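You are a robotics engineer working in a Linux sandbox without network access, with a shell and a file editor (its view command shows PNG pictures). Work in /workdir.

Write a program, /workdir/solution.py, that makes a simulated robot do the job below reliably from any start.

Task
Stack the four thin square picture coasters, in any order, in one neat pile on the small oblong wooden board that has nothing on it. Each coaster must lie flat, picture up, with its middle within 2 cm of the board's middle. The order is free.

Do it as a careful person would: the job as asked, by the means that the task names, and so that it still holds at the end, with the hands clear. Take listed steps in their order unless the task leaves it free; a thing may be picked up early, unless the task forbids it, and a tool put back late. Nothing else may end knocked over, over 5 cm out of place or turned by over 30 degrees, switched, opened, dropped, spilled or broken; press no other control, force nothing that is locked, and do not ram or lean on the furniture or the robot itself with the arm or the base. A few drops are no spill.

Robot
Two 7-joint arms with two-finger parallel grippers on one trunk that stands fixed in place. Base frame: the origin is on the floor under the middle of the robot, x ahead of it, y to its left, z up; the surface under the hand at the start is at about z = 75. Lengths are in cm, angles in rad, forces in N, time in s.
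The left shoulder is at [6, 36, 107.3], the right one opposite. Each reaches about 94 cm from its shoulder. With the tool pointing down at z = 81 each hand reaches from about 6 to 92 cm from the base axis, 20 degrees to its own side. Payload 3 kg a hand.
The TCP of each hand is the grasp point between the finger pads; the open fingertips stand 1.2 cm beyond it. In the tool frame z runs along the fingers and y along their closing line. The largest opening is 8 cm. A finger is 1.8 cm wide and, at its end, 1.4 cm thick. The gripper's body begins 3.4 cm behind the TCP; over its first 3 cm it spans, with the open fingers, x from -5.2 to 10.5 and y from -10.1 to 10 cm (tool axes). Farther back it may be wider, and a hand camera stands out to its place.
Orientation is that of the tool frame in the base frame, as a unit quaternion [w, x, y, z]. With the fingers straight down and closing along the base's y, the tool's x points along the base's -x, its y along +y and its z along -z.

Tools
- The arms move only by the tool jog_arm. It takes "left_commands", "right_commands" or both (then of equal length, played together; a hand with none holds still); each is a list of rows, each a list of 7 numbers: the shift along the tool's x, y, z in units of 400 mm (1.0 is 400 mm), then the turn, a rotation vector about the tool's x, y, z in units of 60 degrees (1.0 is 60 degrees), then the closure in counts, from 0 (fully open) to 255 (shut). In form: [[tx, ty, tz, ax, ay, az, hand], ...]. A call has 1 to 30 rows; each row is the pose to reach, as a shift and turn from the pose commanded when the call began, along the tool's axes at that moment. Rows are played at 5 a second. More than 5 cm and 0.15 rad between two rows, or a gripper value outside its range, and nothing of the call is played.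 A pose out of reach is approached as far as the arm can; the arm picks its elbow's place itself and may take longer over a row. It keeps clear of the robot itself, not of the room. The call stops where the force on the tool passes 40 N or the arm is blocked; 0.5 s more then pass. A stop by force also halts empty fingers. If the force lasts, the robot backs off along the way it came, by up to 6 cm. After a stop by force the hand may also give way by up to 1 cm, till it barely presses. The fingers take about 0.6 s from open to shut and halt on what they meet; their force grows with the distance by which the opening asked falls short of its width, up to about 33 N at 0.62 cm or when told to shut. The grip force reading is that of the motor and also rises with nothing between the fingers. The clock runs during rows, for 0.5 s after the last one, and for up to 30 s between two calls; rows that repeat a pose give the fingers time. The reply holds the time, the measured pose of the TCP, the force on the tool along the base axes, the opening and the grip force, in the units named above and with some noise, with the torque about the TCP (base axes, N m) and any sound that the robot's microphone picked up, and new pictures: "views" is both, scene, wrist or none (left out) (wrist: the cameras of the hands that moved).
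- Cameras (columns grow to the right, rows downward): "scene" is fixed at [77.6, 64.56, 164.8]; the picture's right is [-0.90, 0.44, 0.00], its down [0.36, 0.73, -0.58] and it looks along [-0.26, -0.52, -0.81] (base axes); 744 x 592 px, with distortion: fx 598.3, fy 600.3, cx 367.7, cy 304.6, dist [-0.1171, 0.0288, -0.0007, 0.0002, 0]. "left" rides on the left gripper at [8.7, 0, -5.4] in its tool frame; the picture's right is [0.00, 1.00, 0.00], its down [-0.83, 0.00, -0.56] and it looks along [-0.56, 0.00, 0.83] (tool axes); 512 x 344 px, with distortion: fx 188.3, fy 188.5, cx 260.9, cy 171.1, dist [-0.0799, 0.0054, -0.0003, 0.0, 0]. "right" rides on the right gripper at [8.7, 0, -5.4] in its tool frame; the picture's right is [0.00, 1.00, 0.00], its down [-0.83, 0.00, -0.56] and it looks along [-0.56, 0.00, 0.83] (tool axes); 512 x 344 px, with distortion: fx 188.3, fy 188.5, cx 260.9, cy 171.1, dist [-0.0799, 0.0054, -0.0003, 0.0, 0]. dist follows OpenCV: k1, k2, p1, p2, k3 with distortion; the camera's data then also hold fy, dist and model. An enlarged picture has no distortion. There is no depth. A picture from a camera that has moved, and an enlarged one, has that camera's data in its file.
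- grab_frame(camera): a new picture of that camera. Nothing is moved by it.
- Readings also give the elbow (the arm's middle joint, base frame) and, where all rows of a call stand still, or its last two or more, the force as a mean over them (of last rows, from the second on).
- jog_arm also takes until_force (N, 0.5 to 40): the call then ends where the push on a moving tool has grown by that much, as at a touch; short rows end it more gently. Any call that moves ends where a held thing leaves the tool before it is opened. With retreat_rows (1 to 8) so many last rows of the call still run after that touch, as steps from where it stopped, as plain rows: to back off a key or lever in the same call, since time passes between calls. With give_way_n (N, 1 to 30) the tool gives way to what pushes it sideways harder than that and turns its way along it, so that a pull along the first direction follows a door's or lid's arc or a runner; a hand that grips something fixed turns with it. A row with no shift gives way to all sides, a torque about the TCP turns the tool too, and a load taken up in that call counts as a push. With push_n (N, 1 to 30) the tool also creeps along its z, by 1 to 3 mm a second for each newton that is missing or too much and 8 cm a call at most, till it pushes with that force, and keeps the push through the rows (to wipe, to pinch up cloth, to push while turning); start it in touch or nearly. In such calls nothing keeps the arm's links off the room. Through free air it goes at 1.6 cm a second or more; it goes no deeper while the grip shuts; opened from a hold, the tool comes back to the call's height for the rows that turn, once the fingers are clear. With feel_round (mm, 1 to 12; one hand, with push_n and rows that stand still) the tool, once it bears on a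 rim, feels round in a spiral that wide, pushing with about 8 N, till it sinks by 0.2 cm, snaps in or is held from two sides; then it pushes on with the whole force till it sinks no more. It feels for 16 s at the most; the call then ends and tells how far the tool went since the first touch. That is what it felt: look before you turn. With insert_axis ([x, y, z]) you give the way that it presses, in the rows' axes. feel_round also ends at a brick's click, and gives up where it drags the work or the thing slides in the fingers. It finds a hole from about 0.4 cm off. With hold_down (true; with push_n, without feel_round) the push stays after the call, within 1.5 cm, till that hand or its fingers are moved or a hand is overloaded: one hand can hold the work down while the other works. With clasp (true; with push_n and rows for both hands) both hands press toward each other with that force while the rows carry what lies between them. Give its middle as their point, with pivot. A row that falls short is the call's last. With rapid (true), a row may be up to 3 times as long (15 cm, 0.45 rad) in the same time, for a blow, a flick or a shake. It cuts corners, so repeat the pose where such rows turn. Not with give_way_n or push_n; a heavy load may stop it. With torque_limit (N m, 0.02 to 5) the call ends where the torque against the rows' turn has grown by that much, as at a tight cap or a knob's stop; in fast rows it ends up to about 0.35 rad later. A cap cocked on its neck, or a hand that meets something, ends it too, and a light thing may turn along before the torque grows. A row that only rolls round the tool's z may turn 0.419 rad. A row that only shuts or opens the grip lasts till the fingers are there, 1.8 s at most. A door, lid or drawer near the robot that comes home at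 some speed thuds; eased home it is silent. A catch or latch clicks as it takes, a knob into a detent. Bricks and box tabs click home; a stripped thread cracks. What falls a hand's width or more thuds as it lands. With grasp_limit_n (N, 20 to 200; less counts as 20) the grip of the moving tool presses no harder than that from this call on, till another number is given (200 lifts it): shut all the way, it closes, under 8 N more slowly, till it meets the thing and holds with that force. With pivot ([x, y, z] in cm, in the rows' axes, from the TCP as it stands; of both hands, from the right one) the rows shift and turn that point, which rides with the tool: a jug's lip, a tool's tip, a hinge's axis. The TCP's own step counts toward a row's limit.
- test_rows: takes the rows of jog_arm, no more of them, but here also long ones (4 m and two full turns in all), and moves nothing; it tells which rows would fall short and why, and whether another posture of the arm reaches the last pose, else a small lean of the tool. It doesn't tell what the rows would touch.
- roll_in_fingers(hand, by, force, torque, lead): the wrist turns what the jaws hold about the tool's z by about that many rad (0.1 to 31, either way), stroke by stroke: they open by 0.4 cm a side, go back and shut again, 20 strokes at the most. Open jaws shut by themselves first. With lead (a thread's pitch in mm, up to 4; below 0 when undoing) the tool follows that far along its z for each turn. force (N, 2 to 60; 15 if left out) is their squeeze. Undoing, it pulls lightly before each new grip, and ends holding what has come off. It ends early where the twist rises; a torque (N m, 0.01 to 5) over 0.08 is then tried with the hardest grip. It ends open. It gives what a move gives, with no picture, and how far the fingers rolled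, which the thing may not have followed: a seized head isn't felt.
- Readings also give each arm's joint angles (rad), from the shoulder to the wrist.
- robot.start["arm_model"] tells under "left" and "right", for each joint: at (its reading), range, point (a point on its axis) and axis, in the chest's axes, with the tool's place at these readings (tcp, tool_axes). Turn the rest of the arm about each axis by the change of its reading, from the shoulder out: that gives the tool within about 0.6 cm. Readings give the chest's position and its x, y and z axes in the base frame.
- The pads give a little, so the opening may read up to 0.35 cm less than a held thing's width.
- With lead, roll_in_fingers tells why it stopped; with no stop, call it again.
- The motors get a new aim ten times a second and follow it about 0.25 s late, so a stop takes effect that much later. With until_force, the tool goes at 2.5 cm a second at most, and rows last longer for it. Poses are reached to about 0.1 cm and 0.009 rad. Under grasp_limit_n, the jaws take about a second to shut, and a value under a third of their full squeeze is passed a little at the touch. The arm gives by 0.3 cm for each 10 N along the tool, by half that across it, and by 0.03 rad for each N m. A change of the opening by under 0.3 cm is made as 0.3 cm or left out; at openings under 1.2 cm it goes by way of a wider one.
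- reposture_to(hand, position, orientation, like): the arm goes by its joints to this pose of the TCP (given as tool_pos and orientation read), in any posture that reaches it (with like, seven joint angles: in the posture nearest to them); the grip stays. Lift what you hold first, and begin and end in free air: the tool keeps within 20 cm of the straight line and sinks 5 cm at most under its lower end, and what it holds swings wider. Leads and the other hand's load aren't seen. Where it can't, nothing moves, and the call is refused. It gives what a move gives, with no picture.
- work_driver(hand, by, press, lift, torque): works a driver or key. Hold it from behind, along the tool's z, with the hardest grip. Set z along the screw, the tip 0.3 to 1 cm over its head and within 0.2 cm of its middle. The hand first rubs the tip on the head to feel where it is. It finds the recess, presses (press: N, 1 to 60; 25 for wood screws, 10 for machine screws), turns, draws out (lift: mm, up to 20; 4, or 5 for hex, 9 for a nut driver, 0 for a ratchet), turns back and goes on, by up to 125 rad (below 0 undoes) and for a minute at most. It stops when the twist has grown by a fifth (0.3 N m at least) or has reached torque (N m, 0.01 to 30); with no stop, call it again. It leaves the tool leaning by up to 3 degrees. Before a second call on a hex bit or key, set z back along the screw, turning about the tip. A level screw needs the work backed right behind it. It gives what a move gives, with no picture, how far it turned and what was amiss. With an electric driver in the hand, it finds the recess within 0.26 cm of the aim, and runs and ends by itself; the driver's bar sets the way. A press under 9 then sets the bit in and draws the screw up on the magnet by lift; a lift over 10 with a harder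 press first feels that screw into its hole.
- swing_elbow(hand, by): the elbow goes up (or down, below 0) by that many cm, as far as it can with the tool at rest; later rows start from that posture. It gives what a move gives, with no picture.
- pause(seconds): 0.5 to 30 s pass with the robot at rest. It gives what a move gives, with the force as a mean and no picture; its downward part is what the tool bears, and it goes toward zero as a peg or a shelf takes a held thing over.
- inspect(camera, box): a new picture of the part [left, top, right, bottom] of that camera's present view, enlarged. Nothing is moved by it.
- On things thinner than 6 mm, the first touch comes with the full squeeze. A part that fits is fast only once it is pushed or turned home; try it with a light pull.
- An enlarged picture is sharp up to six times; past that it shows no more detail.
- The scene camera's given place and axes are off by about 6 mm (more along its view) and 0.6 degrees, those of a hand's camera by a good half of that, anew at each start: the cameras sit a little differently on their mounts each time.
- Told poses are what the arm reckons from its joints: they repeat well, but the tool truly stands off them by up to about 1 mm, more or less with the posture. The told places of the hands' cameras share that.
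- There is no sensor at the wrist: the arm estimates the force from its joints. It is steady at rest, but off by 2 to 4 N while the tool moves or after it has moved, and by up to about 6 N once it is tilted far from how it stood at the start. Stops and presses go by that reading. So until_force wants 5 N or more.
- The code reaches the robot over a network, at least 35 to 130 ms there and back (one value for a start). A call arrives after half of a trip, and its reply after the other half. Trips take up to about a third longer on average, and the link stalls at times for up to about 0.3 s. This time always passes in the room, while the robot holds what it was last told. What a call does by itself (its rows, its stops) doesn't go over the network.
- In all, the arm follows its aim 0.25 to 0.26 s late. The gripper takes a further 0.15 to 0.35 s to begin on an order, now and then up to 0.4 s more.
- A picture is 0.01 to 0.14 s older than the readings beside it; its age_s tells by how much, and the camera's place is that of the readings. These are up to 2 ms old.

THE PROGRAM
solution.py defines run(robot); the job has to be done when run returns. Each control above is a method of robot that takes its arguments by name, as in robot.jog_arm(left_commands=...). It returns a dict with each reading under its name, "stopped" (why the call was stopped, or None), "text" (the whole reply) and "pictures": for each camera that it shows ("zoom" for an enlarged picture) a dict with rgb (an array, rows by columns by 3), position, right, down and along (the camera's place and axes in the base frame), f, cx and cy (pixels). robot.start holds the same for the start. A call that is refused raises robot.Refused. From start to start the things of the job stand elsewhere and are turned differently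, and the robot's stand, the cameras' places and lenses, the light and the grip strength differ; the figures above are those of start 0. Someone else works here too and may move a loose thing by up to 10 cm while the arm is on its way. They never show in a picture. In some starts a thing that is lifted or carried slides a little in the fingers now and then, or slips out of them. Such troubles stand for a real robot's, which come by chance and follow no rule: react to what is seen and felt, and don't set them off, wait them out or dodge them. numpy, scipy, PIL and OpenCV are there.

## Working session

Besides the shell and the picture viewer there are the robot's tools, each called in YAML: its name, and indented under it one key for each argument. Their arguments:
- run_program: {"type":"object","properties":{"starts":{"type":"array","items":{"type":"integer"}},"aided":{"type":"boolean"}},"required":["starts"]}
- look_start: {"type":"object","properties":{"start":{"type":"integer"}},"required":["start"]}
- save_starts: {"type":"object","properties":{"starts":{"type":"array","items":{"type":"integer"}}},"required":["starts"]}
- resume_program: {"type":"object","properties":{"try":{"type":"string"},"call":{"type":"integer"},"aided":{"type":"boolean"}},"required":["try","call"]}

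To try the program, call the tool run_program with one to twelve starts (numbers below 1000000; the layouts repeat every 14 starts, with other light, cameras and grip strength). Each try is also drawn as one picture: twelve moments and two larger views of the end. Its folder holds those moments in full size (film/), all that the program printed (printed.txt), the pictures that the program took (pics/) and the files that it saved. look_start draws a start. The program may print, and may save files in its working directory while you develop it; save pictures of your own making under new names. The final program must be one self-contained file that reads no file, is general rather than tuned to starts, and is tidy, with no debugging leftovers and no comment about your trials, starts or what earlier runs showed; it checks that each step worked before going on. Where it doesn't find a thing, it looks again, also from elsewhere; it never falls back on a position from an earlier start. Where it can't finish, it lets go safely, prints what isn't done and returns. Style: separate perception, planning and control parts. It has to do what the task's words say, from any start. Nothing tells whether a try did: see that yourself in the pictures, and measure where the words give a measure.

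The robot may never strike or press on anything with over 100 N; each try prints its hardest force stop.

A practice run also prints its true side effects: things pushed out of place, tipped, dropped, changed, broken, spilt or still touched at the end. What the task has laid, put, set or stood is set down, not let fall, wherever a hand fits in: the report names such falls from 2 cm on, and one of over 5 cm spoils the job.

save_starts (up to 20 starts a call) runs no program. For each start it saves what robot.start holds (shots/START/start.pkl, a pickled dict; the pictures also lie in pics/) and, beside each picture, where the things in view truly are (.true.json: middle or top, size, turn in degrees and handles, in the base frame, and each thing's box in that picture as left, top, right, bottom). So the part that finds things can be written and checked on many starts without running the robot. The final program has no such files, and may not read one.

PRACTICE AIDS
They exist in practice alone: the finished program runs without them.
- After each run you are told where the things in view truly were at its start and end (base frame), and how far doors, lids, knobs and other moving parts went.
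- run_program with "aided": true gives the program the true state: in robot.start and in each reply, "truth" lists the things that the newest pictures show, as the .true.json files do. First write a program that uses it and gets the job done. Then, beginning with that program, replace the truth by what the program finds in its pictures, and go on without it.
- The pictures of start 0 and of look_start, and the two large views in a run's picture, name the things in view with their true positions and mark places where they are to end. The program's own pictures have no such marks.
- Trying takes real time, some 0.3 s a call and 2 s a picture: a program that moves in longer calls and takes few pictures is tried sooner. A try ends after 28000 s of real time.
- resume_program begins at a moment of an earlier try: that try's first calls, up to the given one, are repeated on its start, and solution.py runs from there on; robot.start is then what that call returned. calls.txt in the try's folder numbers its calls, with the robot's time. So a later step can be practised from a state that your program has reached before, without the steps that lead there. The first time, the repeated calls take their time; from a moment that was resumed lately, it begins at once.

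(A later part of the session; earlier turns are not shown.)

```bash
cd /workdir && cat src/e_ctl.py src/f_job.py src/z_debug.py
```

```text
# =============================================================================
# Control
# =============================================================================

SHUT = 255
MOST_ROWS = 30
TRAVEL_HEIGHT = 19.0
LOOK_HEIGHT = 11.0
SQUEEZE = 0.4
PRESS = 0.38
SLIDE_STEP = 0.25
# Joint angles at rest with the elbows out, which keeps the forearms apart in a clasp.
ELBOWS_OUT = [-1.4, 0.6, 1.55, 2.1, -0.68, 1.12, -1.07]


class Setback(Exception):
    """A step has not worked as planned."""


def both_hands(x, y, z, yaw, pitch=0):
    """Mirrored poses of the two hands; the angles are in degrees."""
    return {hand: Pose(np.array([x, side * y, z], float), pointing_down(-side * yaw * DEG) @ turn([0, pitch * DEG, 0]))
            for hand, side in SIDES.items()}


REST = both_hands(60, 37, 103, 90)
VIEWPOINTS = [[both_hands(44, 25, 112, 0), both_hands(77, 25, 106, 175, 25)],
              [both_hands(56, 42, 104, 0, 25), both_hands(50, 18, 104, 20, 25), both_hands(74, 18, 100, 160, 30),
               both_hands(72, 44, 102, 175, 25)]]


def eased(count):
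    """Shares of a move that starts and ends gently; its longest step is 1.5 times the mean."""
    share = np.arange(1, count + 1) / count
    return share * share * (3 - 2 * share)


def yaw_and_tilt(hand, rotation):
    """An orientation as a yaw within the wrist's range, followed by a tilt about a level axis."""
    axis = np.cross(-UP, rotation[:, 2])
    tilt = axis / max(norm(axis), 1e-9) * np.arcsin(min(norm(axis), 1))
    level = turn(-tilt) @ rotation
    middle = -50 * DEG * SIDES[hand]
    return np.array([*tilt[:2], middle + wrap(np.arctan2(-level[1, 0], -level[0, 0]) - middle, 2 * np.pi)])


def glide(starts, goals, speed=4.5):
    """Steps from one set of poses to another, no longer than speed."""
    ends = {hand: [np.concatenate([pose.position, yaw_and_tilt(hand, pose.rotation)])
                   for pose in (starts[hand], goals[hand])] for hand in goals}
    length = max(max(norm(b[:3] - a[:3]) / speed, norm(b[3:] - a[3:]) / 0.125) for a, b in ends.values())
    steps = []
    for share in eased(int(1.5 * length) + 1):
        values = {hand: a + (b - a) * share for hand, (a, b) in ends.items()}
        steps.append({hand: Pose(v[:3], turn([v[3], v[4], 0]) @ pointing_down(v[5])) for hand, v in values.items()})
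    return steps


def raised(poses, height):
    return {hand: Pose(at_height(position[:2], max(position[2], height)), rotation)
            for hand, (position, rotation) in poses.items()}


class Arms:
    """Moves the hands, fingers shut, along steps: dicts from hand to pose, five a second."""

    def __init__(self, robot):
        self.robot, self.reply = robot, robot.start
        self.aims = self.measured()

    def measured(self):
        return {hand: tool_pose(self.reply, hand) for hand in SIDES}

    def lag(self, hand):
        """How far something holds the hand off its aim."""
        return tool_pose(self.reply, hand).position - self.aims[hand].position

    def commands(self, steps):
        def row(aim, pose):
            shift = aim.rotation.T @ (pose.position - aim.position) / 40
            return [*map(float, shift), *map(float, turn_between(aim.rotation, pose.rotation) / (60 * DEG)), SHUT]

        return {hand + "_commands": [row(self.aims[hand], step[hand]) for step in steps] for hand in steps[0]}

    def can_follow(self, steps):
        try:
            return "fall short" not in self.robot.test_rows(**self.commands(steps))["text"]
        except self.robot.Refused:
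            return False

    def follow(self, steps, views="none"):
        while steps:
            turned = [max(norm(turn_between(self.aims[hand].rotation, pose.rotation)) for hand, pose in step.items())
                      for step in steps[:MOST_ROWS]]
            count = next((k for k, angle in enumerate(turned) if k and angle > 2.95), len(turned))
            now, steps = steps[:count], steps[count:]
            self.reply = self.robot.jog_arm(**self.commands(now), views="none" if steps else views)
            self.aims.update(now[-1])
            failed = [hand for hand in now[-1]
                      if self.reply["stopped"] or hand + " hand out of reach" in self.reply["text"]]
            if failed:
                self.aims.update({hand: tool_pose(self.reply, hand) for hand in failed})
                raise Setback("a move ended early: %s" % (self.reply["stopped"] or "out of reach"))

    def way_to(self, goals):
        """The corners of a way to the goals that passes over the clutter."""
        height = TABLE_Z + TRAVEL_HEIGHT
        return [raised({hand: self.aims[hand] for hand in goals}, height), raised(goals, height), goals]

    def move(self, *corners, speed=4.5, views="none"):
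        legs = zip((self.aims, *corners), corners)
        self.follow([step for start, goal in legs for step in glide(start, goal, speed)], views)

    def travel(self, goals, views="none"):
        self.move(*self.way_to(goals), views=views)

    def rest(self, hands=tuple(SIDES), views="none"):
        """Bring hands to rest at the sides, with their elbows out."""
        self.travel({hand: REST[hand] for hand in hands}, views)
        pictures = self.reply
        for hand in hands:
            if np.abs(np.subtract(self.reply[hand + "_joint angles"], ELBOWS_OUT)).max() > 0.35:
                x, y, z, w = map(float, Rotation.from_matrix(REST[hand].rotation).as_quat())
                try:
                    self.reply = self.robot.reposture_to(hand=hand, position=REST[hand].position.tolist(),
                                                         orientation=[w, x, y, z], like=ELBOWS_OUT)
                except self.robot.Refused:
                    continue
                if self.reply["stopped"]:
                    self.aims[hand] = tool_pose(self.reply, hand)
        return pictures


class Tongs:
    """The two hands worked together as one pair of tongs."""

    def __init__(self, arms, clasp):
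        self.arms, self.clasp = arms, clasp
        self.trim = dict.fromkeys(SIDES, 0.0)

    def steps(self, speed, **changes):
        """Steps to a changed clasp, which counts as the present one from here on."""
        old, new = self.clasp, replace(self.clasp, **changes)
        length = max(norm(a.position - b.position) for a, b in zip(old.poses().values(), new.poses().values()))
        count = int(1.5 * max(length / speed, abs(new.yaw - old.yaw) / 0.07)) + 1
        self.clasp = new
        return [{hand: Pose(position + self.trim[hand] * UP, rotation)
                 for hand, (position, rotation) in old.toward(new, share).poses().items()} for share in eased(count)]

    def feel_table(self, table_z):
        """Touch the table with both hands, to learn at what height each of them meets it."""
        for depth in (0.22, 0.45, 0.7):
            self.arms.follow(self.steps(1.0, height=table_z + 0.55 - depth) + self.steps(0.15, height=table_z - depth))
            lags = {hand: self.arms.lag(hand)[2] for hand in SIDES}
            if abs(lags["left"] - lags["right"]) > 0.25 or max(lags.values()) > 0.45:
                raise Setback("a fingertip stands on something")
            if min(lags.values()) > 0.06:
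                self.trim = {hand: lag / GIVE - depth for hand, lag in lags.items()}
                return
        raise Setback("the fingertips do not meet the table")

    def is_holding(self):
        return (self.arms.lag("left") - self.arms.lag("right")) @ self.clasp.leftward > 0.5 * SQUEEZE

    def close(self, base):
        self.arms.follow(self.steps(0.5, height=base + 0.08) + self.steps(0.3, gap=-SQUEEZE))
        if not self.is_holding():
            raise Setback("there is nothing between the hands")

    def carry(self, centre, yaw, height, views="none"):
        self.arms.follow(self.steps(0.8, height=height) + self.steps(1.6, centre=centre, yaw=yaw), views)
        if not self.is_holding():
            raise Setback("the coaster has slipped out")

    def set_down(self, base, views="none"):
        self.arms.follow(self.steps(0.4, height=base + 0.13))
        self.arms.follow(self.steps(0.4, gap=0.7) + self.steps(1.5, height=base + 2)
                         + self.steps(3.0, height=base + LOOK_HEIGHT, gap=3), views)


GIVE = 0.75


# =============================================================================
# The job
# =============================================================================

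MOST_STEPS = 45
MOST_SETBACKS = 14
PILE_TOLERANCE = 1.6


class Job:
    """Looks, picks the next step, does it and checks it, until the pile stands."""

    def __init__(self, robot):
        self.robot, self.arms, self.world = robot, Arms(robot), World()
        self.in_hand = None

    def seen(self):
        return self.world.views(self.arms.reply)

    def survey(self, views):
        """Look over the whole table; from further places too, if anything stays unfound."""
        for viewpoints in VIEWPOINTS:
            for poses in viewpoints:
                self.arms.move(poses, views="wrist")
                views = views + self.seen()
            views = views + self.world.views(self.arms.rest(views="both"))
            self.world.survey(views)
            if self.world.board and not self.world.missing:
                return

    def look_again(self):
        views = self.world.views(self.arms.rest(views="both"))
        self.world.update(views)
        if self.world.missing or not self.world.board:
            self.survey([])

    def check_place(self, coaster, tolerance):
        """Measure the coaster in the latest pictures; it has to be about where it was."""
        shift = self.world.track_coaster(self.seen(), coaster)
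        if shift is None:
            self.world.loose.remove(coaster)
            raise Setback("a coaster is not where it was")
        if shift > tolerance:
            raise Setback("a coaster has moved by %.1f cm" % shift)

    def slide(self, coaster, slide):
        """Press on the coaster and draw it over the table."""
        arms, hand = self.arms, slide.hand

        def at(height, share=0.0):
            return {hand: pressing(slide, coaster.centre + share * slide.shift, coaster.top + height)}

        goal = at(LOOK_HEIGHT)
        if (norm(goal[hand].position - arms.aims[hand].position) > 6
                or norm(turn_between(goal[hand].rotation, arms.aims[hand].rotation)) > 0.1):
            arms.travel(goal, views="wrist")
            self.check_place(coaster, 1.0)
        else:
            arms.move(goal)
        arms.move(at(2.5), speed=3.5, views="wrist")
        self.check_place(coaster, 1.0)
        arms.follow(glide(arms.aims, at(0.4), 1.0) + glide(at(0.4), at(-PRESS), 0.18))
        if not 0.08 < arms.lag(hand)[2] < 0.6:
            raise Setback("the fingertips do not bear on the coaster as they should")
        count = int(norm(slide.shift) / SLIDE_STEP) + 1
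        arms.follow([at(-PRESS, share) for share in np.linspace(0, 1.08, count + 1)[1:]])
        arms.follow(glide(arms.aims, at(0.5, 1.08), 0.5) + glide(at(0.5, 1.08), at(LOOK_HEIGHT, 1.08), 3.5), "wrist")
        coaster.centre = coaster.centre + slide.shift
        self.check_place(coaster, 0.6 * norm(slide.shift) + 0.5)

    def stack(self, coaster, clasp):
        """Clasp the coaster, carry it over and lay it on the pile."""
        world = self.world
        tongs = Tongs(self.arms, replace(clasp, height=coaster.base + LOOK_HEIGHT, gap=3))

        def on_coaster():
            return dict(centre=coaster.centre, yaw=clasp.yaw + wrap(coaster.yaw - clasp.yaw, 90 * DEG))

        self.arms.travel(tongs.clasp.poses(), views="wrist")
        self.check_place(coaster, 1.0)
        self.arms.follow(tongs.steps(3.0, height=coaster.base + 4.5, gap=LANDING_GAP, **on_coaster()), "wrist")
        self.check_place(coaster, 1.0)
        self.arms.follow(tongs.steps(2.0, height=coaster.base + 2, **on_coaster()))
        tongs.feel_table(coaster.base)
        tongs.close(coaster.base)
        world.loose.remove(coaster)

        target = pile_target(world)
        tongs.carry(target.centre, target.yaw, target.base + CARRY_CLEARANCE, "both")
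        views = self.seen()
        if world.track_board(views):
            target = pile_target(world)
        held = confirm(views, Slab(COASTER, tongs.clasp.centre, tongs.clasp.yaw, tongs.clasp.height - 0.2))
        error = target.centre - (held.centre if held else tongs.clasp.centre)
        if norm(error) > 0.5:
            tongs.carry(tongs.clasp.centre + error, target.yaw, tongs.clasp.height)
        tongs.set_down(target.base, "wrist")
        laid = confirm(self.seen(), target)
        if laid is None or norm(laid.centre - world.board.centre) > PILE_TOLERANCE:
            raise Setback("the coaster is not on the middle of the board")
        world.pile.append(laid)

    def clasp_way(self, clasp, target):
        """The main poses of stacking a coaster, for a test of reach."""
        lifted = replace(clasp, gap=-SQUEEZE, height=target.base + CARRY_CLEARANCE)
        over = replace(lifted, centre=target.centre, yaw=target.yaw)
        stations = [clasp, *[lifted.toward(over, share) for share in np.linspace(0, 1, 22)],
                    replace(over, height=target.base), replace(over, height=target.base + LOOK_HEIGHT, gap=3)]
        hover = replace(clasp, height=clasp.height + LOOK_HEIGHT, gap=3)
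        return self.arms.way_to(hover.poses()) + [station.poses() for station in stations]

    def rest_hands(self, hands):
        away = [hand for hand in hands if norm(self.arms.aims[hand].position - REST[hand].position) > 1]
        if away:
            self.arms.rest(away)

    def step(self):
        """Stack a coaster if one can be clasped, else slide one nearer; tells whether either could be done."""
        world, arms = self.world, self.arms
        target = pile_target(world) if world.board else None
        if target is None:
            return False
        rooms = [(Room(world, coaster), coaster) for coaster in world.loose]
        rooms.sort(key=lambda pair: norm(pair[1].centre - target.centre))
        for room, coaster in rooms:
            for clasp in clasp_plans(room, coaster, target):
                self.rest_hands(SIDES)
                if arms.can_follow(self.clasp_way(clasp, target)):
                    self.stack(coaster, clasp)
                    self.look_again()
                    return True
        routes = [(slide_route(room, coaster, target), room, coaster) for room, coaster in rooms]
        for route, room, coaster in sorted((r for r in routes if r[0] is not None), key=lambda r: len(r[0])):
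            for slide in slide_plans(room, coaster, first_leg(room, coaster, route), arms.aims):
                self.rest_hands(hand for hand in SIDES if hand != slide.hand)
                start, end = [{slide.hand: pressing(slide, coaster.centre + shift, coaster.base)}
                              for shift in (0, slide.shift)]
                way = arms.way_to(start)
                if arms.can_follow(way[:1] + glide(*way[:2])[3::4] + way[1:] + [end]):
                    self.slide(coaster, slide)
                    return True
        return False

    def back_off(self):
        """Take the hands a little apart, then up."""
        aims = self.arms.aims
        apart = aims["left"].position - aims["right"].position
        if norm(apart) < 14:
            self.arms.move({hand: Pose(position + 0.6 * SIDES[hand] * apart / norm(apart) + 0.6 * UP, rotation)
                            for hand, (position, rotation) in aims.items()}, speed=0.5)

    def run(self):
        world = self.world
        self.survey(world.views(self.robot.start))
        setbacks = 0
        for _ in range(MOST_STEPS):
            if len(world.pile) == COASTER_COUNT or setbacks > MOST_SETBACKS:
                break
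            try:
                if not self.step():
                    break
            except Setback as setback:
                print("Setback:", setback)
                setbacks += 1
                self.back_off()
                self.look_again()
        self.rest_hands(SIDES)
        print("%d of %d coasters are stacked" % (len(world.pile), COASTER_COUNT))


def run(robot):
    Job(robot).run()


# ---- development logging only ----
import pickle as _pk, time as _tm, traceback as _tb, builtins as _bi
np.set_printoptions(precision=2, suppress=True, linewidth=220)
_log = open('log.txt', 'w'); _st = {'n': 0, 'clock': 0}
def _L(*a): _bi.print('[%3d %5.1f]' % (_st['n'], _st['clock']), *a, file=_log); _log.flush()
def print(*a): _bi.print(*a); _L('PRINT', *a)
def _f(x):
    if isinstance(x, Slab): return 'S(%s %.0f z%.2f s%.2f)' % (x.centre, wrap(x.yaw / DEG, 90 if x.size == COASTER else 180), x.base, x.score)
    if isinstance(x, Clasp): return 'Clasp(%s %.0f lean %.0f back %.1f)' % (x.centre, x.yaw / DEG, x.lean / DEG, x.back)
    if isinstance(x, Slide): return 'Slide(%s %s spot %s shift %s)' % (x.hand, yaw_and_tilt(x.hand, x.rotation) / DEG, x.spot, x.shift)
    if isinstance(x, (list, tuple)): return '%d views' % len(x) if x and isinstance(x[0], View) else '[' + ' '.join(map(_f, x)) + ']'
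    if isinstance(x, float): return '%.2f' % x
    return str(x).replace('\n', '')[:80]
def _wrap(owner, name, after=None, before=False):
    fn = getattr(owner, name) if owner else globals()[name]
    def g(*a, **k):
        args = ' '.join(map(_f, a[1:] if owner else a))
        if before: _L(name.upper(), args)
        try: r = fn(*a, **k)
        except Exception as e:
            _L(' ', name, 'raised', e, after(a[0]) if after else ''); raise
        if not before: _L(' ', name, args, '->', _f(r), after(a[0]) if after else '')
        return r
    setattr(owner, name, g) if owner else globals().__setitem__(name, g)
_lags = lambda t: 'lag %s %s' % (t.arms.lag('left'), t.arms.lag('right'))
for _n in ('feel_table', 'close', 'carry'): _wrap(Tongs, _n, _lags)
for _n in ('slide', 'stack', 'survey'): _wrap(Job, _n, before=True)
_wrap(World, 'update', lambda w: 'board %s loose %s pile %s' % (_f(w.board), _f(w.loose), _f(w.pile)))
_wrap(None, 'find_slabs')
class _Robot:
    def __init__(s, r): s._r = r; s.start = r.start; s.Refused = r.Refused; s._save(r.start)
    def _save(s, rep):
        d = dict(rep); d['pictures'] = {k: {a: b for a, b in p.items() if a != 'rgb'} for k, p in (rep.get('pictures') or {}).items()}
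        with open('replies.pkl', 'ab') as f: _pk.dump((_st['n'], d), f)
    def __getattr__(s, name):
        def g(**k):
            _st['n'] += 1
            try: rep = getattr(s._r, name)(**k)
            except s.Refused as e: _L('REFUSED', name, e); raise
            _st['clock'] = rep.get('clock') or _st['clock']; s._save(rep)
            extra = [l for l in rep['text'].split('\n') if not l.startswith(('clock', 'left_', 'right_', 'chest', 'every row', 'stops so far')) and 'pic' not in l]
            if extra or rep['stopped']: _L('NOTE', name, rep['stopped'], str(extra)[:300])
            return rep
        return g
_run = run
def run(robot):
    t = _tm.time()
    try: _run(_Robot(robot))
    except Exception: _L(_tb.format_exc()); raise
    _L('real %.0f s, cpu %.0f s' % (_tm.time() - t, _tm.process_time()))
```

```bash
cd /workdir && sed -i "s/and 'pic' not in l\]/and 'pic' not in l and 'joints allow' not in l]/" src/z_debug.py && grep -v 'joints allow' runs/010_start8/log.txt | grep -v find_slabs | cut -c1-260 | head -150
```

```text
[  0   0.0] SURVEY 3 views
[  6  23.6]   update 10 views -> None board S([83.82  3.67] -37 z75.00 s0.95) loose [S([47.76 22.4 ] -38 z75.00 s0.96) S([ 41.87 -41.7 ] 20 z75.00 s0.96) S([ 66.82 -14.66] -21 z75.00 s0.89) S([45.39 38.24] 41 z75.00 s0.89)] pile []
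[  7  23.6] STACK S([ 66.82 -14.66] -21 z75.00 s0.89) Clasp([ 66.82 -14.66] -21 lean 20 back 3.6)
[ 11  39.2]   feel_table 75.00 -> None lag [-0.03  0.02  0.24] [-0.01 -0.04  0.21]
[ 12  41.4]   close 75.00 -> None lag [0.17 0.29 0.02] [-0.04 -0.26 -0.  ]
[ 13  48.2]   carry [83.82  3.67] -0.64 77.60 both -> None lag [ 0.16  0.34 -0.02] [-0.07 -0.22 -0.12]
[ 16  57.0]   update 3 views -> None board S([83.82  3.67] -37 z75.00 s0.95) loose [S([ 41.89 -41.7 ] 20 z75.00 s0.95) S([47.82 22.39] -39 z75.00 s0.95) S([45.42 38.2 ] 41 z75.00 s0.88)] pile [S([83.87  3.47] -36 z76.20 s0.93)]
[ 17  57.0] SLIDE S([47.82 22.39] -39 z75.00 s0.95) Slide(left [ 20.   0. -90.] spot [0. 0.] shift [6. 0.])
[ 21  70.1]   slide raised a move ended early: stopped in row 17 (left hand): the force on the tool passed its limit at 40 N (the readings are from after the stop); the commanded pose is now the measured one 
[ 21  70.1] PRINT Setback: a move ended early: stopped in row 17 (left hand): the force on the tool passed its limit at 40 N (the readings are from after the stop); the commanded pose is now the measured one
[ 22  73.4]   update 3 views -> None board S([83.82  3.67] -37 z75.00 s0.95) loose [S([ 41.88 -41.7 ] 20 z75.00 s0.97) S([51.55 22.27] -38 z75.00 s0.90) S([45.4  38.21] 41 z75.00 s0.85)] pile [S([83.87  3.47] -36 z76.20 s0.93)]
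[ 23  73.4] SLIDE S([51.55 22.27] -38 z75.00 s0.90) Slide(left [ 20.   0. -90.] spot [0. 0.] shift [3. 0.])
[ 27  83.5]   slide raised a move ended early: stopped in row 4 (left hand): the force on the tool passed its limit at 40 N (the readings are from after the stop); the commanded pose is now the measured one 
[ 27  83.5] PRINT Setback: a move ended early: stopped in row 4 (left hand): the force on the tool passed its limit at 40 N (the readings are from after the stop); the commanded pose is now the measured one
[ 28  86.9]   update 3 views -> None board S([83.82  3.67] -37 z75.00 s0.95) loose [S([ 41.87 -41.7 ] 20 z75.00 s0.96) S([51.95 22.22] -38 z75.00 s0.96) S([45.43 38.21] 41 z75.00 s0.88)] pile [S([83.87  3.47] -36 z76.20 s0.93)]
[ 29  86.9] STACK S([51.95 22.22] -38 z75.00 s0.96) Clasp([51.95 22.22] -38 lean 20 back 3.6)
[ 33  97.8]   feel_table 75.00 -> None lag [-0.01  0.01  0.24] [ 0.07 -0.07  0.22]
[ 34 100.0]   close 75.00 -> None lag [0.17 0.31 0.06] [-0.05 -0.22 -0.11]
[ 36 109.3]   carry [83.82  3.67] -0.64 78.10 both -> None lag [0.13 0.29 0.07] [-0.   -0.3  -0.22]
[ 39 118.1]   update 3 views -> None board S([83.82  3.67] -37 z75.00 s0.95) loose [S([ 41.88 -41.69] 20 z75.00 s0.93) S([45.4  38.21] 41 z75.00 s0.86)] pile [S([83.87  3.47] -36 z76.20 s0.93) S([83.76  3.26] -38 z76.70 s0.94)]
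[ 40 118.1] SLIDE S([45.4  38.21] 41 z75.00 s0.86) Slide(left [ 20.   0. -90.] spot [-1.09  1.25] shift [  9. -13.])
[ 44 129.2]   slide raised a move ended early: stopped in row 10 (left hand): the force on the tool passed its limit at 40 N (the readings are from after the stop); the commanded pose is now the measured one 
[ 44 129.2] PRINT Setback: a move ended early: stopped in row 10 (left hand): the force on the tool passed its limit at 40 N (the readings are from after the stop); the commanded pose is now the measured one
[ 45 132.3]   update 3 views -> None board S([83.82  3.67] -37 z75.00 s0.95) loose [S([ 41.87 -41.7 ] 20 z75.00 s0.95) S([46.44 36.81] 41 z75.00 s0.89)] pile [S([83.87  3.47] -36 z76.20 s0.93) S([83.76  3.26] -38 z76.70 s0.94)]
[ 46 132.3] SLIDE S([46.44 36.81] 41 z75.00 s0.89) Slide(left [ 20.   0. -90.] spot [-1.1   1.25] shift [  8. -11.])
[ 50 143.6]   slide raised a move ended early: stopped in row 12 (left hand): the force on the tool passed its limit at 40 N (the readings are from after the stop); the commanded pose is now the measured one 
[ 50 143.6] PRINT Setback: a move ended early: stopped in row 12 (left hand): the force on the tool passed its limit at 40 N (the readings are from after the stop); the commanded pose is now the measured one
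[ 51 146.8]   update 3 views -> None board S([83.82  3.67] -37 z75.00 s0.95) loose [S([ 41.88 -41.71] 20 z75.00 s0.92) S([47.97 34.82] 42 z75.00 s0.92)] pile [S([83.87  3.47] -36 z76.20 s0.93) S([83.76  3.26] -38 z76.70 s0.94)]
[ 52 146.8] SLIDE S([47.97 34.82] 42 z75.00 s0.92) Slide(left [ 20.   0. -90.] spot [0. 0.] shift [ 6. -9.])
[ 56 159.9]   slide raised a move ended early: stopped in row 21 (left hand): the force on the tool passed its limit at 40 N (the readings are from after the stop); the commanded pose is now the measured one 
[ 56 159.9] PRINT Setback: a move ended early: stopped in row 21 (left hand): the force on the tool passed its limit at 40 N (the readings are from after the stop); the commanded pose is now the measured one
[ 57 162.9]   update 3 views -> None board S([83.82  3.67] -37 z75.00 s0.95) loose [S([ 41.87 -41.7 ] 20 z75.00 s0.91) S([50.76 30.96] 41 z75.00 s0.88)] pile [S([83.87  3.47] -36 z76.20 s0.93) S([83.76  3.26] -38 z76.70 s0.94)]
[ 58 162.9] SLIDE S([50.76 30.96] 41 z75.00 s0.88) Slide(left [ 20.   0. -90.] spot [0. 0.] shift [ 3. -5.])
[ 62 175.7]   slide raised a move ended early: stopped in row 21 (left hand): the force on the tool passed its limit at 40 N (the readings are from after the stop); the commanded pose is now the measured one 
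[ 62 175.7] PRINT Setback: a move ended early: stopped in row 21 (left hand): the force on the tool passed its limit at 40 N (the readings are from after the stop); the commanded pose is now the measured one
[ 63 178.7]   update 3 views -> None board S([83.82  3.67] -37 z75.00 s0.95) loose [S([ 41.87 -41.7 ] 20 z75.00 s0.95) S([53.33 26.66] 42 z75.00 s0.89)] pile [S([83.87  3.47] -36 z76.20 s0.93) S([83.76  3.26] -38 z76.70 s0.94)]
[ 64 178.7] STACK S([53.33 26.66] 42 z75.00 s0.89) Clasp([53.33 26.66] 42 lean 20 back 3.6)
[ 68 189.5]   feel_table 75.00 -> None lag [-0.03 -0.05  0.23] [ 0.4  -0.07  0.21]
[ 69 191.7]   close 75.00 -> None lag [-0.15  0.14  0.03] [ 0.53 -0.22 -0.14]
[ 70 197.1]   carry raised a move ended early: out of reach lag [0. 0. 0.] [-4.8   4.36 -0.16]
[ 70 197.1]   stack raised a move ended early: out of reach 
[ 70 197.1] PRINT Setback: a move ended early: out of reach
[ 73 205.9]   update 3 views -> None board S([83.82  3.67] -37 z75.00 s0.95) loose [S([ 41.87 -41.71] 20 z75.00 s0.94) S([64.16 18.4 ] 19 z75.00 s0.92)] pile [S([83.87  3.47] -36 z76.20 s0.93) S([83.76  3.26] -38 z76.70 s0.94)]
[ 74 205.9] STACK S([64.16 18.4 ] 19 z75.00 s0.92) Clasp([64.16 18.4 ] 19 lean 20 back 3.6)
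[ 78 216.3]   feel_table 75.00 -> None lag [-0.03  0.01  0.23] [-0.02 -0.05  0.21]
[ 79 218.4]   close 75.00 -> None lag [-0.03  0.28  0.03] [ 0.2  -0.32 -0.03]
[ 81 226.4]   carry [83.82  3.67] -0.64 78.60 both -> None lag [0.15 0.35 0.06] [-0.13 -0.18 -0.13]
[ 84 235.2]   update 3 views -> None board S([83.82  3.67] -37 z75.00 s0.95) loose [S([ 41.88 -41.72] 20 z75.00 s0.95)] pile [S([83.87  3.47] -36 z76.20 s0.93) S([83.76  3.26] -38 z76.70 s0.94) S([83.72  3.17] -38 z77.20 s0.87)]
[ 85 235.2] SLIDE S([ 41.88 -41.72] 20 z75.00 s0.95) Slide(right [-20.   0.  90.] spot [-1.56 -0.57] shift [ 9. 13.])
[ 89 246.5]   slide raised a move ended early: stopped in row 10 (right hand): the force on the tool passed its limit at 40 N (the readings are from after the stop); the commanded pose is now the measured one 
[ 89 246.5] PRINT Setback: a move ended early: stopped in row 10 (right hand): the force on the tool passed its limit at 40 N (the readings are from after the stop); the commanded pose is now the measured one
[ 90 250.2]   update 3 views -> None board S([83.82  3.67] -37 z75.00 s0.95) loose [S([ 43.12 -40.11] 20 z75.00 s0.93)] pile [S([83.87  3.47] -36 z76.20 s0.93) S([83.76  3.26] -38 z76.70 s0.94) S([83.72  3.17] -38 z77.20 s0.87)]
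[ 91 250.2] SLIDE S([ 43.12 -40.11] 20 z75.00 s0.93) Slide(right [-20.   0.  90.] spot [-1.56 -0.57] shift [ 9. 13.])
[ 95 260.8]   slide raised a move ended early: stopped in row 8 (right hand): the force on the tool passed its limit at 40 N (the readings are from after the stop); the commanded pose is now the measured one 
[ 95 260.8] PRINT Setback: a move ended early: stopped in row 8 (right hand): the force on the tool passed its limit at 40 N (the readings are from after the stop); the commanded pose is now the measured one
[ 96 264.2]   update 3 views -> None board S([83.82  3.67] -37 z75.00 s0.95) loose [S([ 43.91 -39.03] 20 z75.00 s0.89)] pile [S([83.87  3.47] -36 z76.20 s0.93) S([83.76  3.26] -38 z76.70 s0.94) S([83.72  3.17] -38 z77.20 s0.87)]
[ 97 264.2] SLIDE S([ 43.91 -39.03] 20 z75.00 s0.89) Slide(right [-20.   0.  90.] spot [-1.56 -0.56] shift [ 9. 13.])
[101 274.1]   slide raised a move ended early: stopped in row 5 (right hand): the force on the tool passed its limit at 40 N (the readings are from after the stop); the commanded pose is now the measured one 
[101 274.1] PRINT Setback: a move ended early: stopped in row 5 (right hand): the force on the tool passed its limit at 40 N (the readings are from after the stop); the commanded pose is now the measured one
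[102 277.5]   update 3 views -> None board S([83.82  3.67] -37 z75.00 s0.95) loose [S([ 44.29 -38.46] 19 z75.00 s0.91)] pile [S([83.87  3.47] -36 z76.20 s0.93) S([83.76  3.26] -38 z76.70 s0.94) S([83.72  3.17] -38 z77.20 s0.87)]
[103 277.5] SLIDE S([ 44.29 -38.46] 19 z75.00 s0.91) Slide(right [-20.   0.  90.] spot [-1.57 -0.55] shift [ 9. 12.])
[107 287.0]   slide raised a move ended early: stopped in row 3 (right hand): the force on the tool passed its limit at 40 N (the readings are from after the stop); the commanded pose is now the measured one 
[107 287.0] PRINT Setback: a move ended early: stopped in row 3 (right hand): the force on the tool passed its limit at 40 N (the readings are from after the stop); the commanded pose is now the measured one
[108 290.5]   update 3 views -> None board S([83.82  3.67] -37 z75.00 s0.95) loose [S([ 44.3  -38.48] 19 z75.00 s0.89)] pile [S([83.87  3.47] -36 z76.20 s0.93) S([83.76  3.26] -38 z76.70 s0.94) S([83.72  3.17] -38 z77.20 s0.87)]
[109 290.5] SLIDE S([ 44.3  -38.48] 19 z75.00 s0.89) Slide(right [-20.   0.  90.] spot [-1.57 -0.55] shift [ 9. 12.])
[113 300.9]   slide raised a move ended early: stopped in row 8 (right hand): the force on the tool passed its limit at 40 N (the readings are from after the stop); the commanded pose is now the measured one 
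[113 300.9] PRINT Setback: a move ended early: stopped in row 8 (right hand): the force on the tool passed its limit at 40 N (the readings are from after the stop); the commanded pose is now the measured one
[114 304.3]   update 3 views -> None board S([83.82  3.67] -37 z75.00 s0.95) loose [S([ 44.99 -37.57] 19 z75.00 s0.89)] pile [S([83.87  3.47] -36 z76.20 s0.93) S([83.76  3.26] -38 z76.70 s0.94) S([83.72  3.17] -38 z77.20 s0.87)]
[115 304.3] SLIDE S([ 44.99 -37.57] 19 z75.00 s0.89) Slide(right [-20.   0.  90.] spot [-1.57 -0.54] shift [ 9. 12.])
[119 314.8]   slide raised a move ended early: stopped in row 7 (right hand): the force on the tool passed its limit at 40 N (the readings are from after the stop); the commanded pose is now the measured one 
[119 314.8] PRINT Setback: a move ended early: stopped in row 7 (right hand): the force on the tool passed its limit at 40 N (the readings are from after the stop); the commanded pose is now the measured one
[120 318.2]   update 3 views -> None board S([83.82  3.67] -37 z75.00 s0.95) loose [S([ 45.7  -36.64] 19 z75.00 s0.82)] pile [S([83.87  3.47] -36 z76.20 s0.93) S([83.76  3.26] -38 z76.70 s0.94) S([83.72  3.17] -38 z77.20 s0.87)]
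[121 318.2] SLIDE S([ 45.7  -36.64] 19 z75.00 s0.82) Slide(right [-20.   0.  90.] spot [-1.57 -0.54] shift [ 9. 11.])
[125 330.5]   slide raised a move ended early: stopped in row 18 (right hand): the force on the tool passed its limit at 40 N (the readings are from after the stop); the commanded pose is now the measured one 
[125 330.5] PRINT Setback: a move ended early: stopped in row 18 (right hand): the force on the tool passed its limit at 40 N (the readings are from after the stop); the commanded pose is now the measured one
[127 335.2]   update 3 views -> None board S([83.82  3.67] -37 z75.00 s0.95) loose [S([ 48.39 -33.46] 19 z75.00 s0.98)] pile [S([83.87  3.47] -36 z76.20 s0.93) S([83.76  3.26] -38 z76.70 s0.94) S([83.72  3.17] -38 z77.20 s0.87)]
[128 335.2] SLIDE S([ 48.39 -33.46] 19 z75.00 s0.98) Slide(right [-20.   0.  90.] spot [0. 0.] shift [6. 8.])
[132 345.9]   slide raised a move ended early: stopped in row 10 (right hand): the force on the tool passed its limit at 40 N (the readings are from after the stop); the commanded pose is now the measured one 
[132 345.9] PRINT Setback: a move ended early: stopped in row 10 (right hand): the force on the tool passed its limit at 40 N (the readings are from after the stop); the commanded pose is now the measured one
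[133 348.9]   update 3 views -> None board S([83.82  3.67] -37 z75.00 s0.95) loose [S([ 49.49 -32.08] 19 z75.00 s0.98)] pile [S([83.87  3.47] -36 z76.20 s0.93) S([83.76  3.26] -38 z76.70 s0.94) S([83.72  3.17] -38 z77.20 s0.87)]
[133 348.9] PRINT 3 of 4 coasters are stacked
[133 348.9] real 1200 s, cpu 35 s
```

```bash
cd /workdir && ls runs/010_start8 runs/010_start8/pics | head -30; head -c 1500 runs/010_start8/calls.txt; cat dev/lib0.py | head -80; cat dev/fake.py
```

```text
runs/010_start8:
calls.txt
film
film.png
log.txt
pics
printed.txt
replies.pkl
solution.py

runs/010_start8/pics:
000_left.json
000_left.png
000_right.json
000_right.png
000_scene.json
000_scene.png
001_left.json
001_left.png
001_right.json
001_right.png
004_left.json
004_left.png
004_right.json
004_right.png
005_left.json
005_left.png
005_right.json
005_right.png
005_scene.json
1 2.0 s jog_arm
2 8.7 s jog_arm
3 10.9 s jog_arm
4 15.7 s jog_arm
5 19.8 s reposture_to
6 23.6 s reposture_to
7 29.8 s test_rows
8 34.2 s jog_arm
9 35.8 s jog_arm
10 36.8 s jog_arm
11 39.2 s jog_arm
12 41.4 s jog_arm
13 48.2 s jog_arm
14 50.1 s jog_arm
15 53.0 s jog_arm
16 57.0 s jog_arm
17 58.9 s test_rows
18 61.8 s jog_arm
19 63.3 s jog_arm
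20 66.2 s jog_arm
21 70.1 s jog_arm
22 73.4 s jog_arm
23 75.2 s test_rows
24 78.0 s jog_arm
25 79.4 s jog_arm
26 82.2 s jog_arm
27 83.5 s jog_arm
28 86.9 s jog_arm
29 87.7 s test_rows
30 92.8 s jog_arm
31 94.3 s jog_arm
32 95.4 s jog_arm
33 97.8 s jog_arm
34 100.0 s jog_arm
35 106.5 s jog_arm
36 109.3 s jog_arm
37 111.2 s jog_arm
38 114.1 s jog_arm
39 118.1 s jog_arm
40 119.8 s test_rows
41 122.6 s jog_arm
42 124.0 s jog_arm
43 126.8 s jog_arm
44 129.2 s jog_arm
45 132.3 s jog_arm
46 133.8 s test_rows
47 136.4 s jog_arm
48 137.8 s jog_arm
49 140.6 s jog_arm
50 143.6 s jog_arm
51 146.8 s jog_arm
52 148.4 s test_rows
53 150.9 s jog_arm
54 152.4 s jog_arm
55 155.2 s jog_arm
56 159.9 s jog_arm
57 162.9 s jog_arm
58 164.4 s test_rows
59 166.8 s jog_arm
60 168.2 s jog_arm
61 171.0 s jog_arm
62 175.7 s jog_arm
63 178.7 s jog_arm
64 179.5 s test_rows
65 184.7 s jog_arm
66 186.1 s jog_arm
67 187.2 s jog_arm
68 189.5 s jog_arm
69 191.7 s jog_arm
70 197.1 s jog_arm
71 202.1 s jog_arm
72 204.2 s reposture_to
73 205.9 s reposture_to
74 206.8 s test_rows
75 211.4 s jog_arm
76 212.9 s jog_arm
77 213.9 s jog_arm
78 216.3 s jog_arm
79 218.4 s jog_arm
80 import numpy as np, cv2, time
from scipy.spatial.transform import Rotation as Rot, Slerp
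np.set_printoptions(precision=2, suppress=True, linewidth=200)
HANDS=('left','right')
def q2R(q): return Rot.from_quat([q[1],q[2],q[3],q[0]]).as_matrix()
def R2q(R):
    q=Rot.from_matrix(R).as_quat(); return [float(q[3]),float(q[0]),float(q[1]),float(q[2])]
def rv(v): return Rot.from_rotvec(np.asarray(v,float)).as_matrix()
DOWN=np.diag([-1.,1,-1])
def down(yaw_deg): return rv([0,0,np.radians(yaw_deg)])@DOWN
class Ctl:
    def __init__(s,robot):
        s.r=robot; s.last=robot.start
        s.cmd={}; s.grip={h:int(round((8-s.last[h+'_grip_width'])/8*255)) for h in HANDS}
        s.grip={h:min(255,max(0,g)) for h,g in s.grip.items()}
        for h in HANDS: s.sync(h)
    def pose(s,h): return np.array(s.last[h+'_tool_pos'],float), q2R(s.last[h+'_orientation'])
    def sync(s,h): s.cmd[h]=s.pose(h)
    def F(s,h): return np.array(s.last[h+'_ft_force'],float)
    def show(s,tag,hands=HANDS):
        for h in hands:
            p,R=s.pose(h)
            print(f"{tag:10s} t={s.last['clock']:.1f} {h[0]} p={p} err={p-s.cmd[h][0]} rerr={np.degrees(Rot.from_matrix(R@s.cmd[h][1].T).as_rotvec())} F={s.F(h)} w={s.last[h+'_grip_width']} gf={s.last[h+'_finger_force']} stop={s.last['stopped']}")
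    def move(s,goal,step=4.0,turn=0.14,grip=None,hold=0,**kw):
        grip=grip or {}
        hs=sorted(set(goal)|set(grip))
        goal={h:goal.get(h,s.cmd[h]) for h in hs}
        goal={h:(np.asarray(goal[h][0],float),goal[h][1] if goal[h][1] is not None else s.cmd[h][1]) for h in hs}
        s.grip.update(grip)
        n=1
        for h in hs:
            n=max(n,int(np.ceil(np.linalg.norm(goal[h][0]-s.cmd[h][0])/step)),int(np.ceil(Rot.from_matrix(s.cmd[h][1].T@goal[h][1]).magnitude()/turn)))
        path={}
        for h in hs:
            p0,R0=s.cmd[h]; w=Rot.from_matrix(R0.T@goal[h][1]).as_rotvec()
            path[h]=[(p0+(goal[h][0]-p0)*k/n,R0@rv(w*k/n)) for k in list(range(1,n+1))+[n]*hold]
        return s.play(path,**kw)
    def rows(s,h,poses):
        p0,R0=s.cmd[h]
        return [[*map(float,R0.T@(p-p0)/40),*map(float,Rot.from_matrix(R0.T@R).as_rotvec()/np.radians(60)),int(s.grip[h])] for p,R in poses]
    def play(s,path,**kw):
        n=len(next(iter(path.values())))
        for i in range(0,n,30):
            a={h+'_commands':s.rows(h,path[h][i:i+30]) for h in path}
            k=dict(kw)
            if i+30<n: k.pop('views',None)
            s.last=s.r.jog_arm(**a,**k)
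            if s.last['stopped']:
                for h in path: s.sync(h)
                return False
            for h in path: s.cmd[h]=path[h][i:i+30][-1]
            extra=[l for l in s.last['text'].split('\n') if not l.startswith(('clock','left_','right_','chest','left joints','right joints'))]
            if extra: print('   NOTE',extra)
            for h in path:
                p,R=s.pose(h)
                if np.linalg.norm(p-s.cmd[h][0])>1.0 or Rot.from_matrix(R.T@s.cmd[h][1]).magnitude()>0.04 or any('short' in l for l in extra):
                    s.show('RESYNC',[h]); print(s.last[h+'_joint angles']); s.sync(h)
        return True
    def zoom(s,P,half=8,cam='scene'):
        c=s.r.start['pictures']['scene']
        u,v,d=project(c,np.array(P,float))
        k=half*c['f']/d
        box=[int(max(0,u-k)),int(max(0,v-k*0.8)),int(min(743,u+k)),int(min(591,v+k*0.8))]
        return s.r.inspect(camera=cam,box=box)
def project(c,P):
    d=P-c['position']; z=d@c['along']; x=d@c['right']/z; y=d@c['down']/z
    k1,k2,p1,p2,k3=c.get('dist',[0]*5); r2=x*x+y*y; f=1+k1*r2+k2*r2*r2+k3*r2**3
    xd=x*f+2*p1*x*y+p2*(r2+2*x*x); yd=y*f+p1*(r2+2*y*y)+2*p2*x*y
    return c['f']*xd+c['cx'],c.get('fy',c['f'])*yd+c['cy'],z
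def cnt(w): return int(round((8-w)/8*255))
def things(rep,name):
    t=rep.get('truth')
    if isinstance(t,dict): t=t.get('things',t)
    return [x for x in (t or []) if x['name']==name]
UP=np.array([0,0,1.])
def scoopR(az,th,s):
    az,th=np.radians([az,th]); f=np.array([np.cos(az),np.sin(az),0])
    z=f*np.cos(th)-UP*np.sin(th); n=f*np.sin(th)+UP*np.cos(th); y=s*n
    return np.c_[np.cross(y,z),y,z]
def cs(rep): return [(t['centre'],t['yaw'],t['tilt']) for t in things(rep,'coaster')]
import json,glob,cv2,numpy as np
from scipy.spatial.transform import Rotation as Rot
def load007(d):
    calls=sorted({f.split('/')[-1][:3] for f in glob.glob(d+'/pics/*.png')})
    reps=[]
    for c in calls:
        pics={}
        for cam in ('scene','left','right'):
            j=json.load(open(f'{d}/pics/{c}_{cam}.json')); j['rgb']=cv2.imread(f'{d}/pics/{c}_{cam}.png')[...,::-1]; pics[cam]=j
        reps.append({'pictures':pics})
    D=np.diag([-1.,1,-1])
    for h,s in (('left',1),('right',-1)):
        A=lambda r:np.array([r['pictures'][h][k] for k in('right','down','along')]).T
        Rm=D.T@A(reps[0]); tm=D.T@(np.array(reps[1]['pictures'][h]['position'])-[44,25*s,112])
        for i,r in enumerate(reps):
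            R=A(r)@Rm.T; p=r['pictures'][h]['position']-R@tm; q=Rot.from_matrix(R).as_quat()
            r[h+'_tool_pos']=p; r[h+'_orientation']=[q[3],*q[:3]]; r[h+'_grip_width']=8 if i<4 else 0
            S=np.array([6,36*s,107.3]); z=R[:,2]; Aa=p-20.7*z; E=S+[0,0,30]; un=lambda v:v/np.linalg.norm(v)
            for _ in range(8):
                W=Aa+8.8*un((E-Aa)-((E-Aa)@z)*z); dd=np.linalg.norm(W-S); e=(W-S)/dd; a=(32.66**2-39.28**2+dd*dd)/(2*dd)
                E=S+a*e+np.sqrt(max(32.66**2-a*a,0))*un(np.array([0,0,1.])-e[2]*e)
            r[h+'_elbow']=E
    T=json.load(open(d+'/truth.json')); T=[t.get('things',t) if isinstance(t,dict) else t for t in T]
    first={}
    for t in T[:4]:
        for x in t:
            if 'centre' in x: first[x['name'],round(x['centre'][0]/3),round(x['centre'][1]/3)]=x
    return reps,list(first.values()),T[-1]
```

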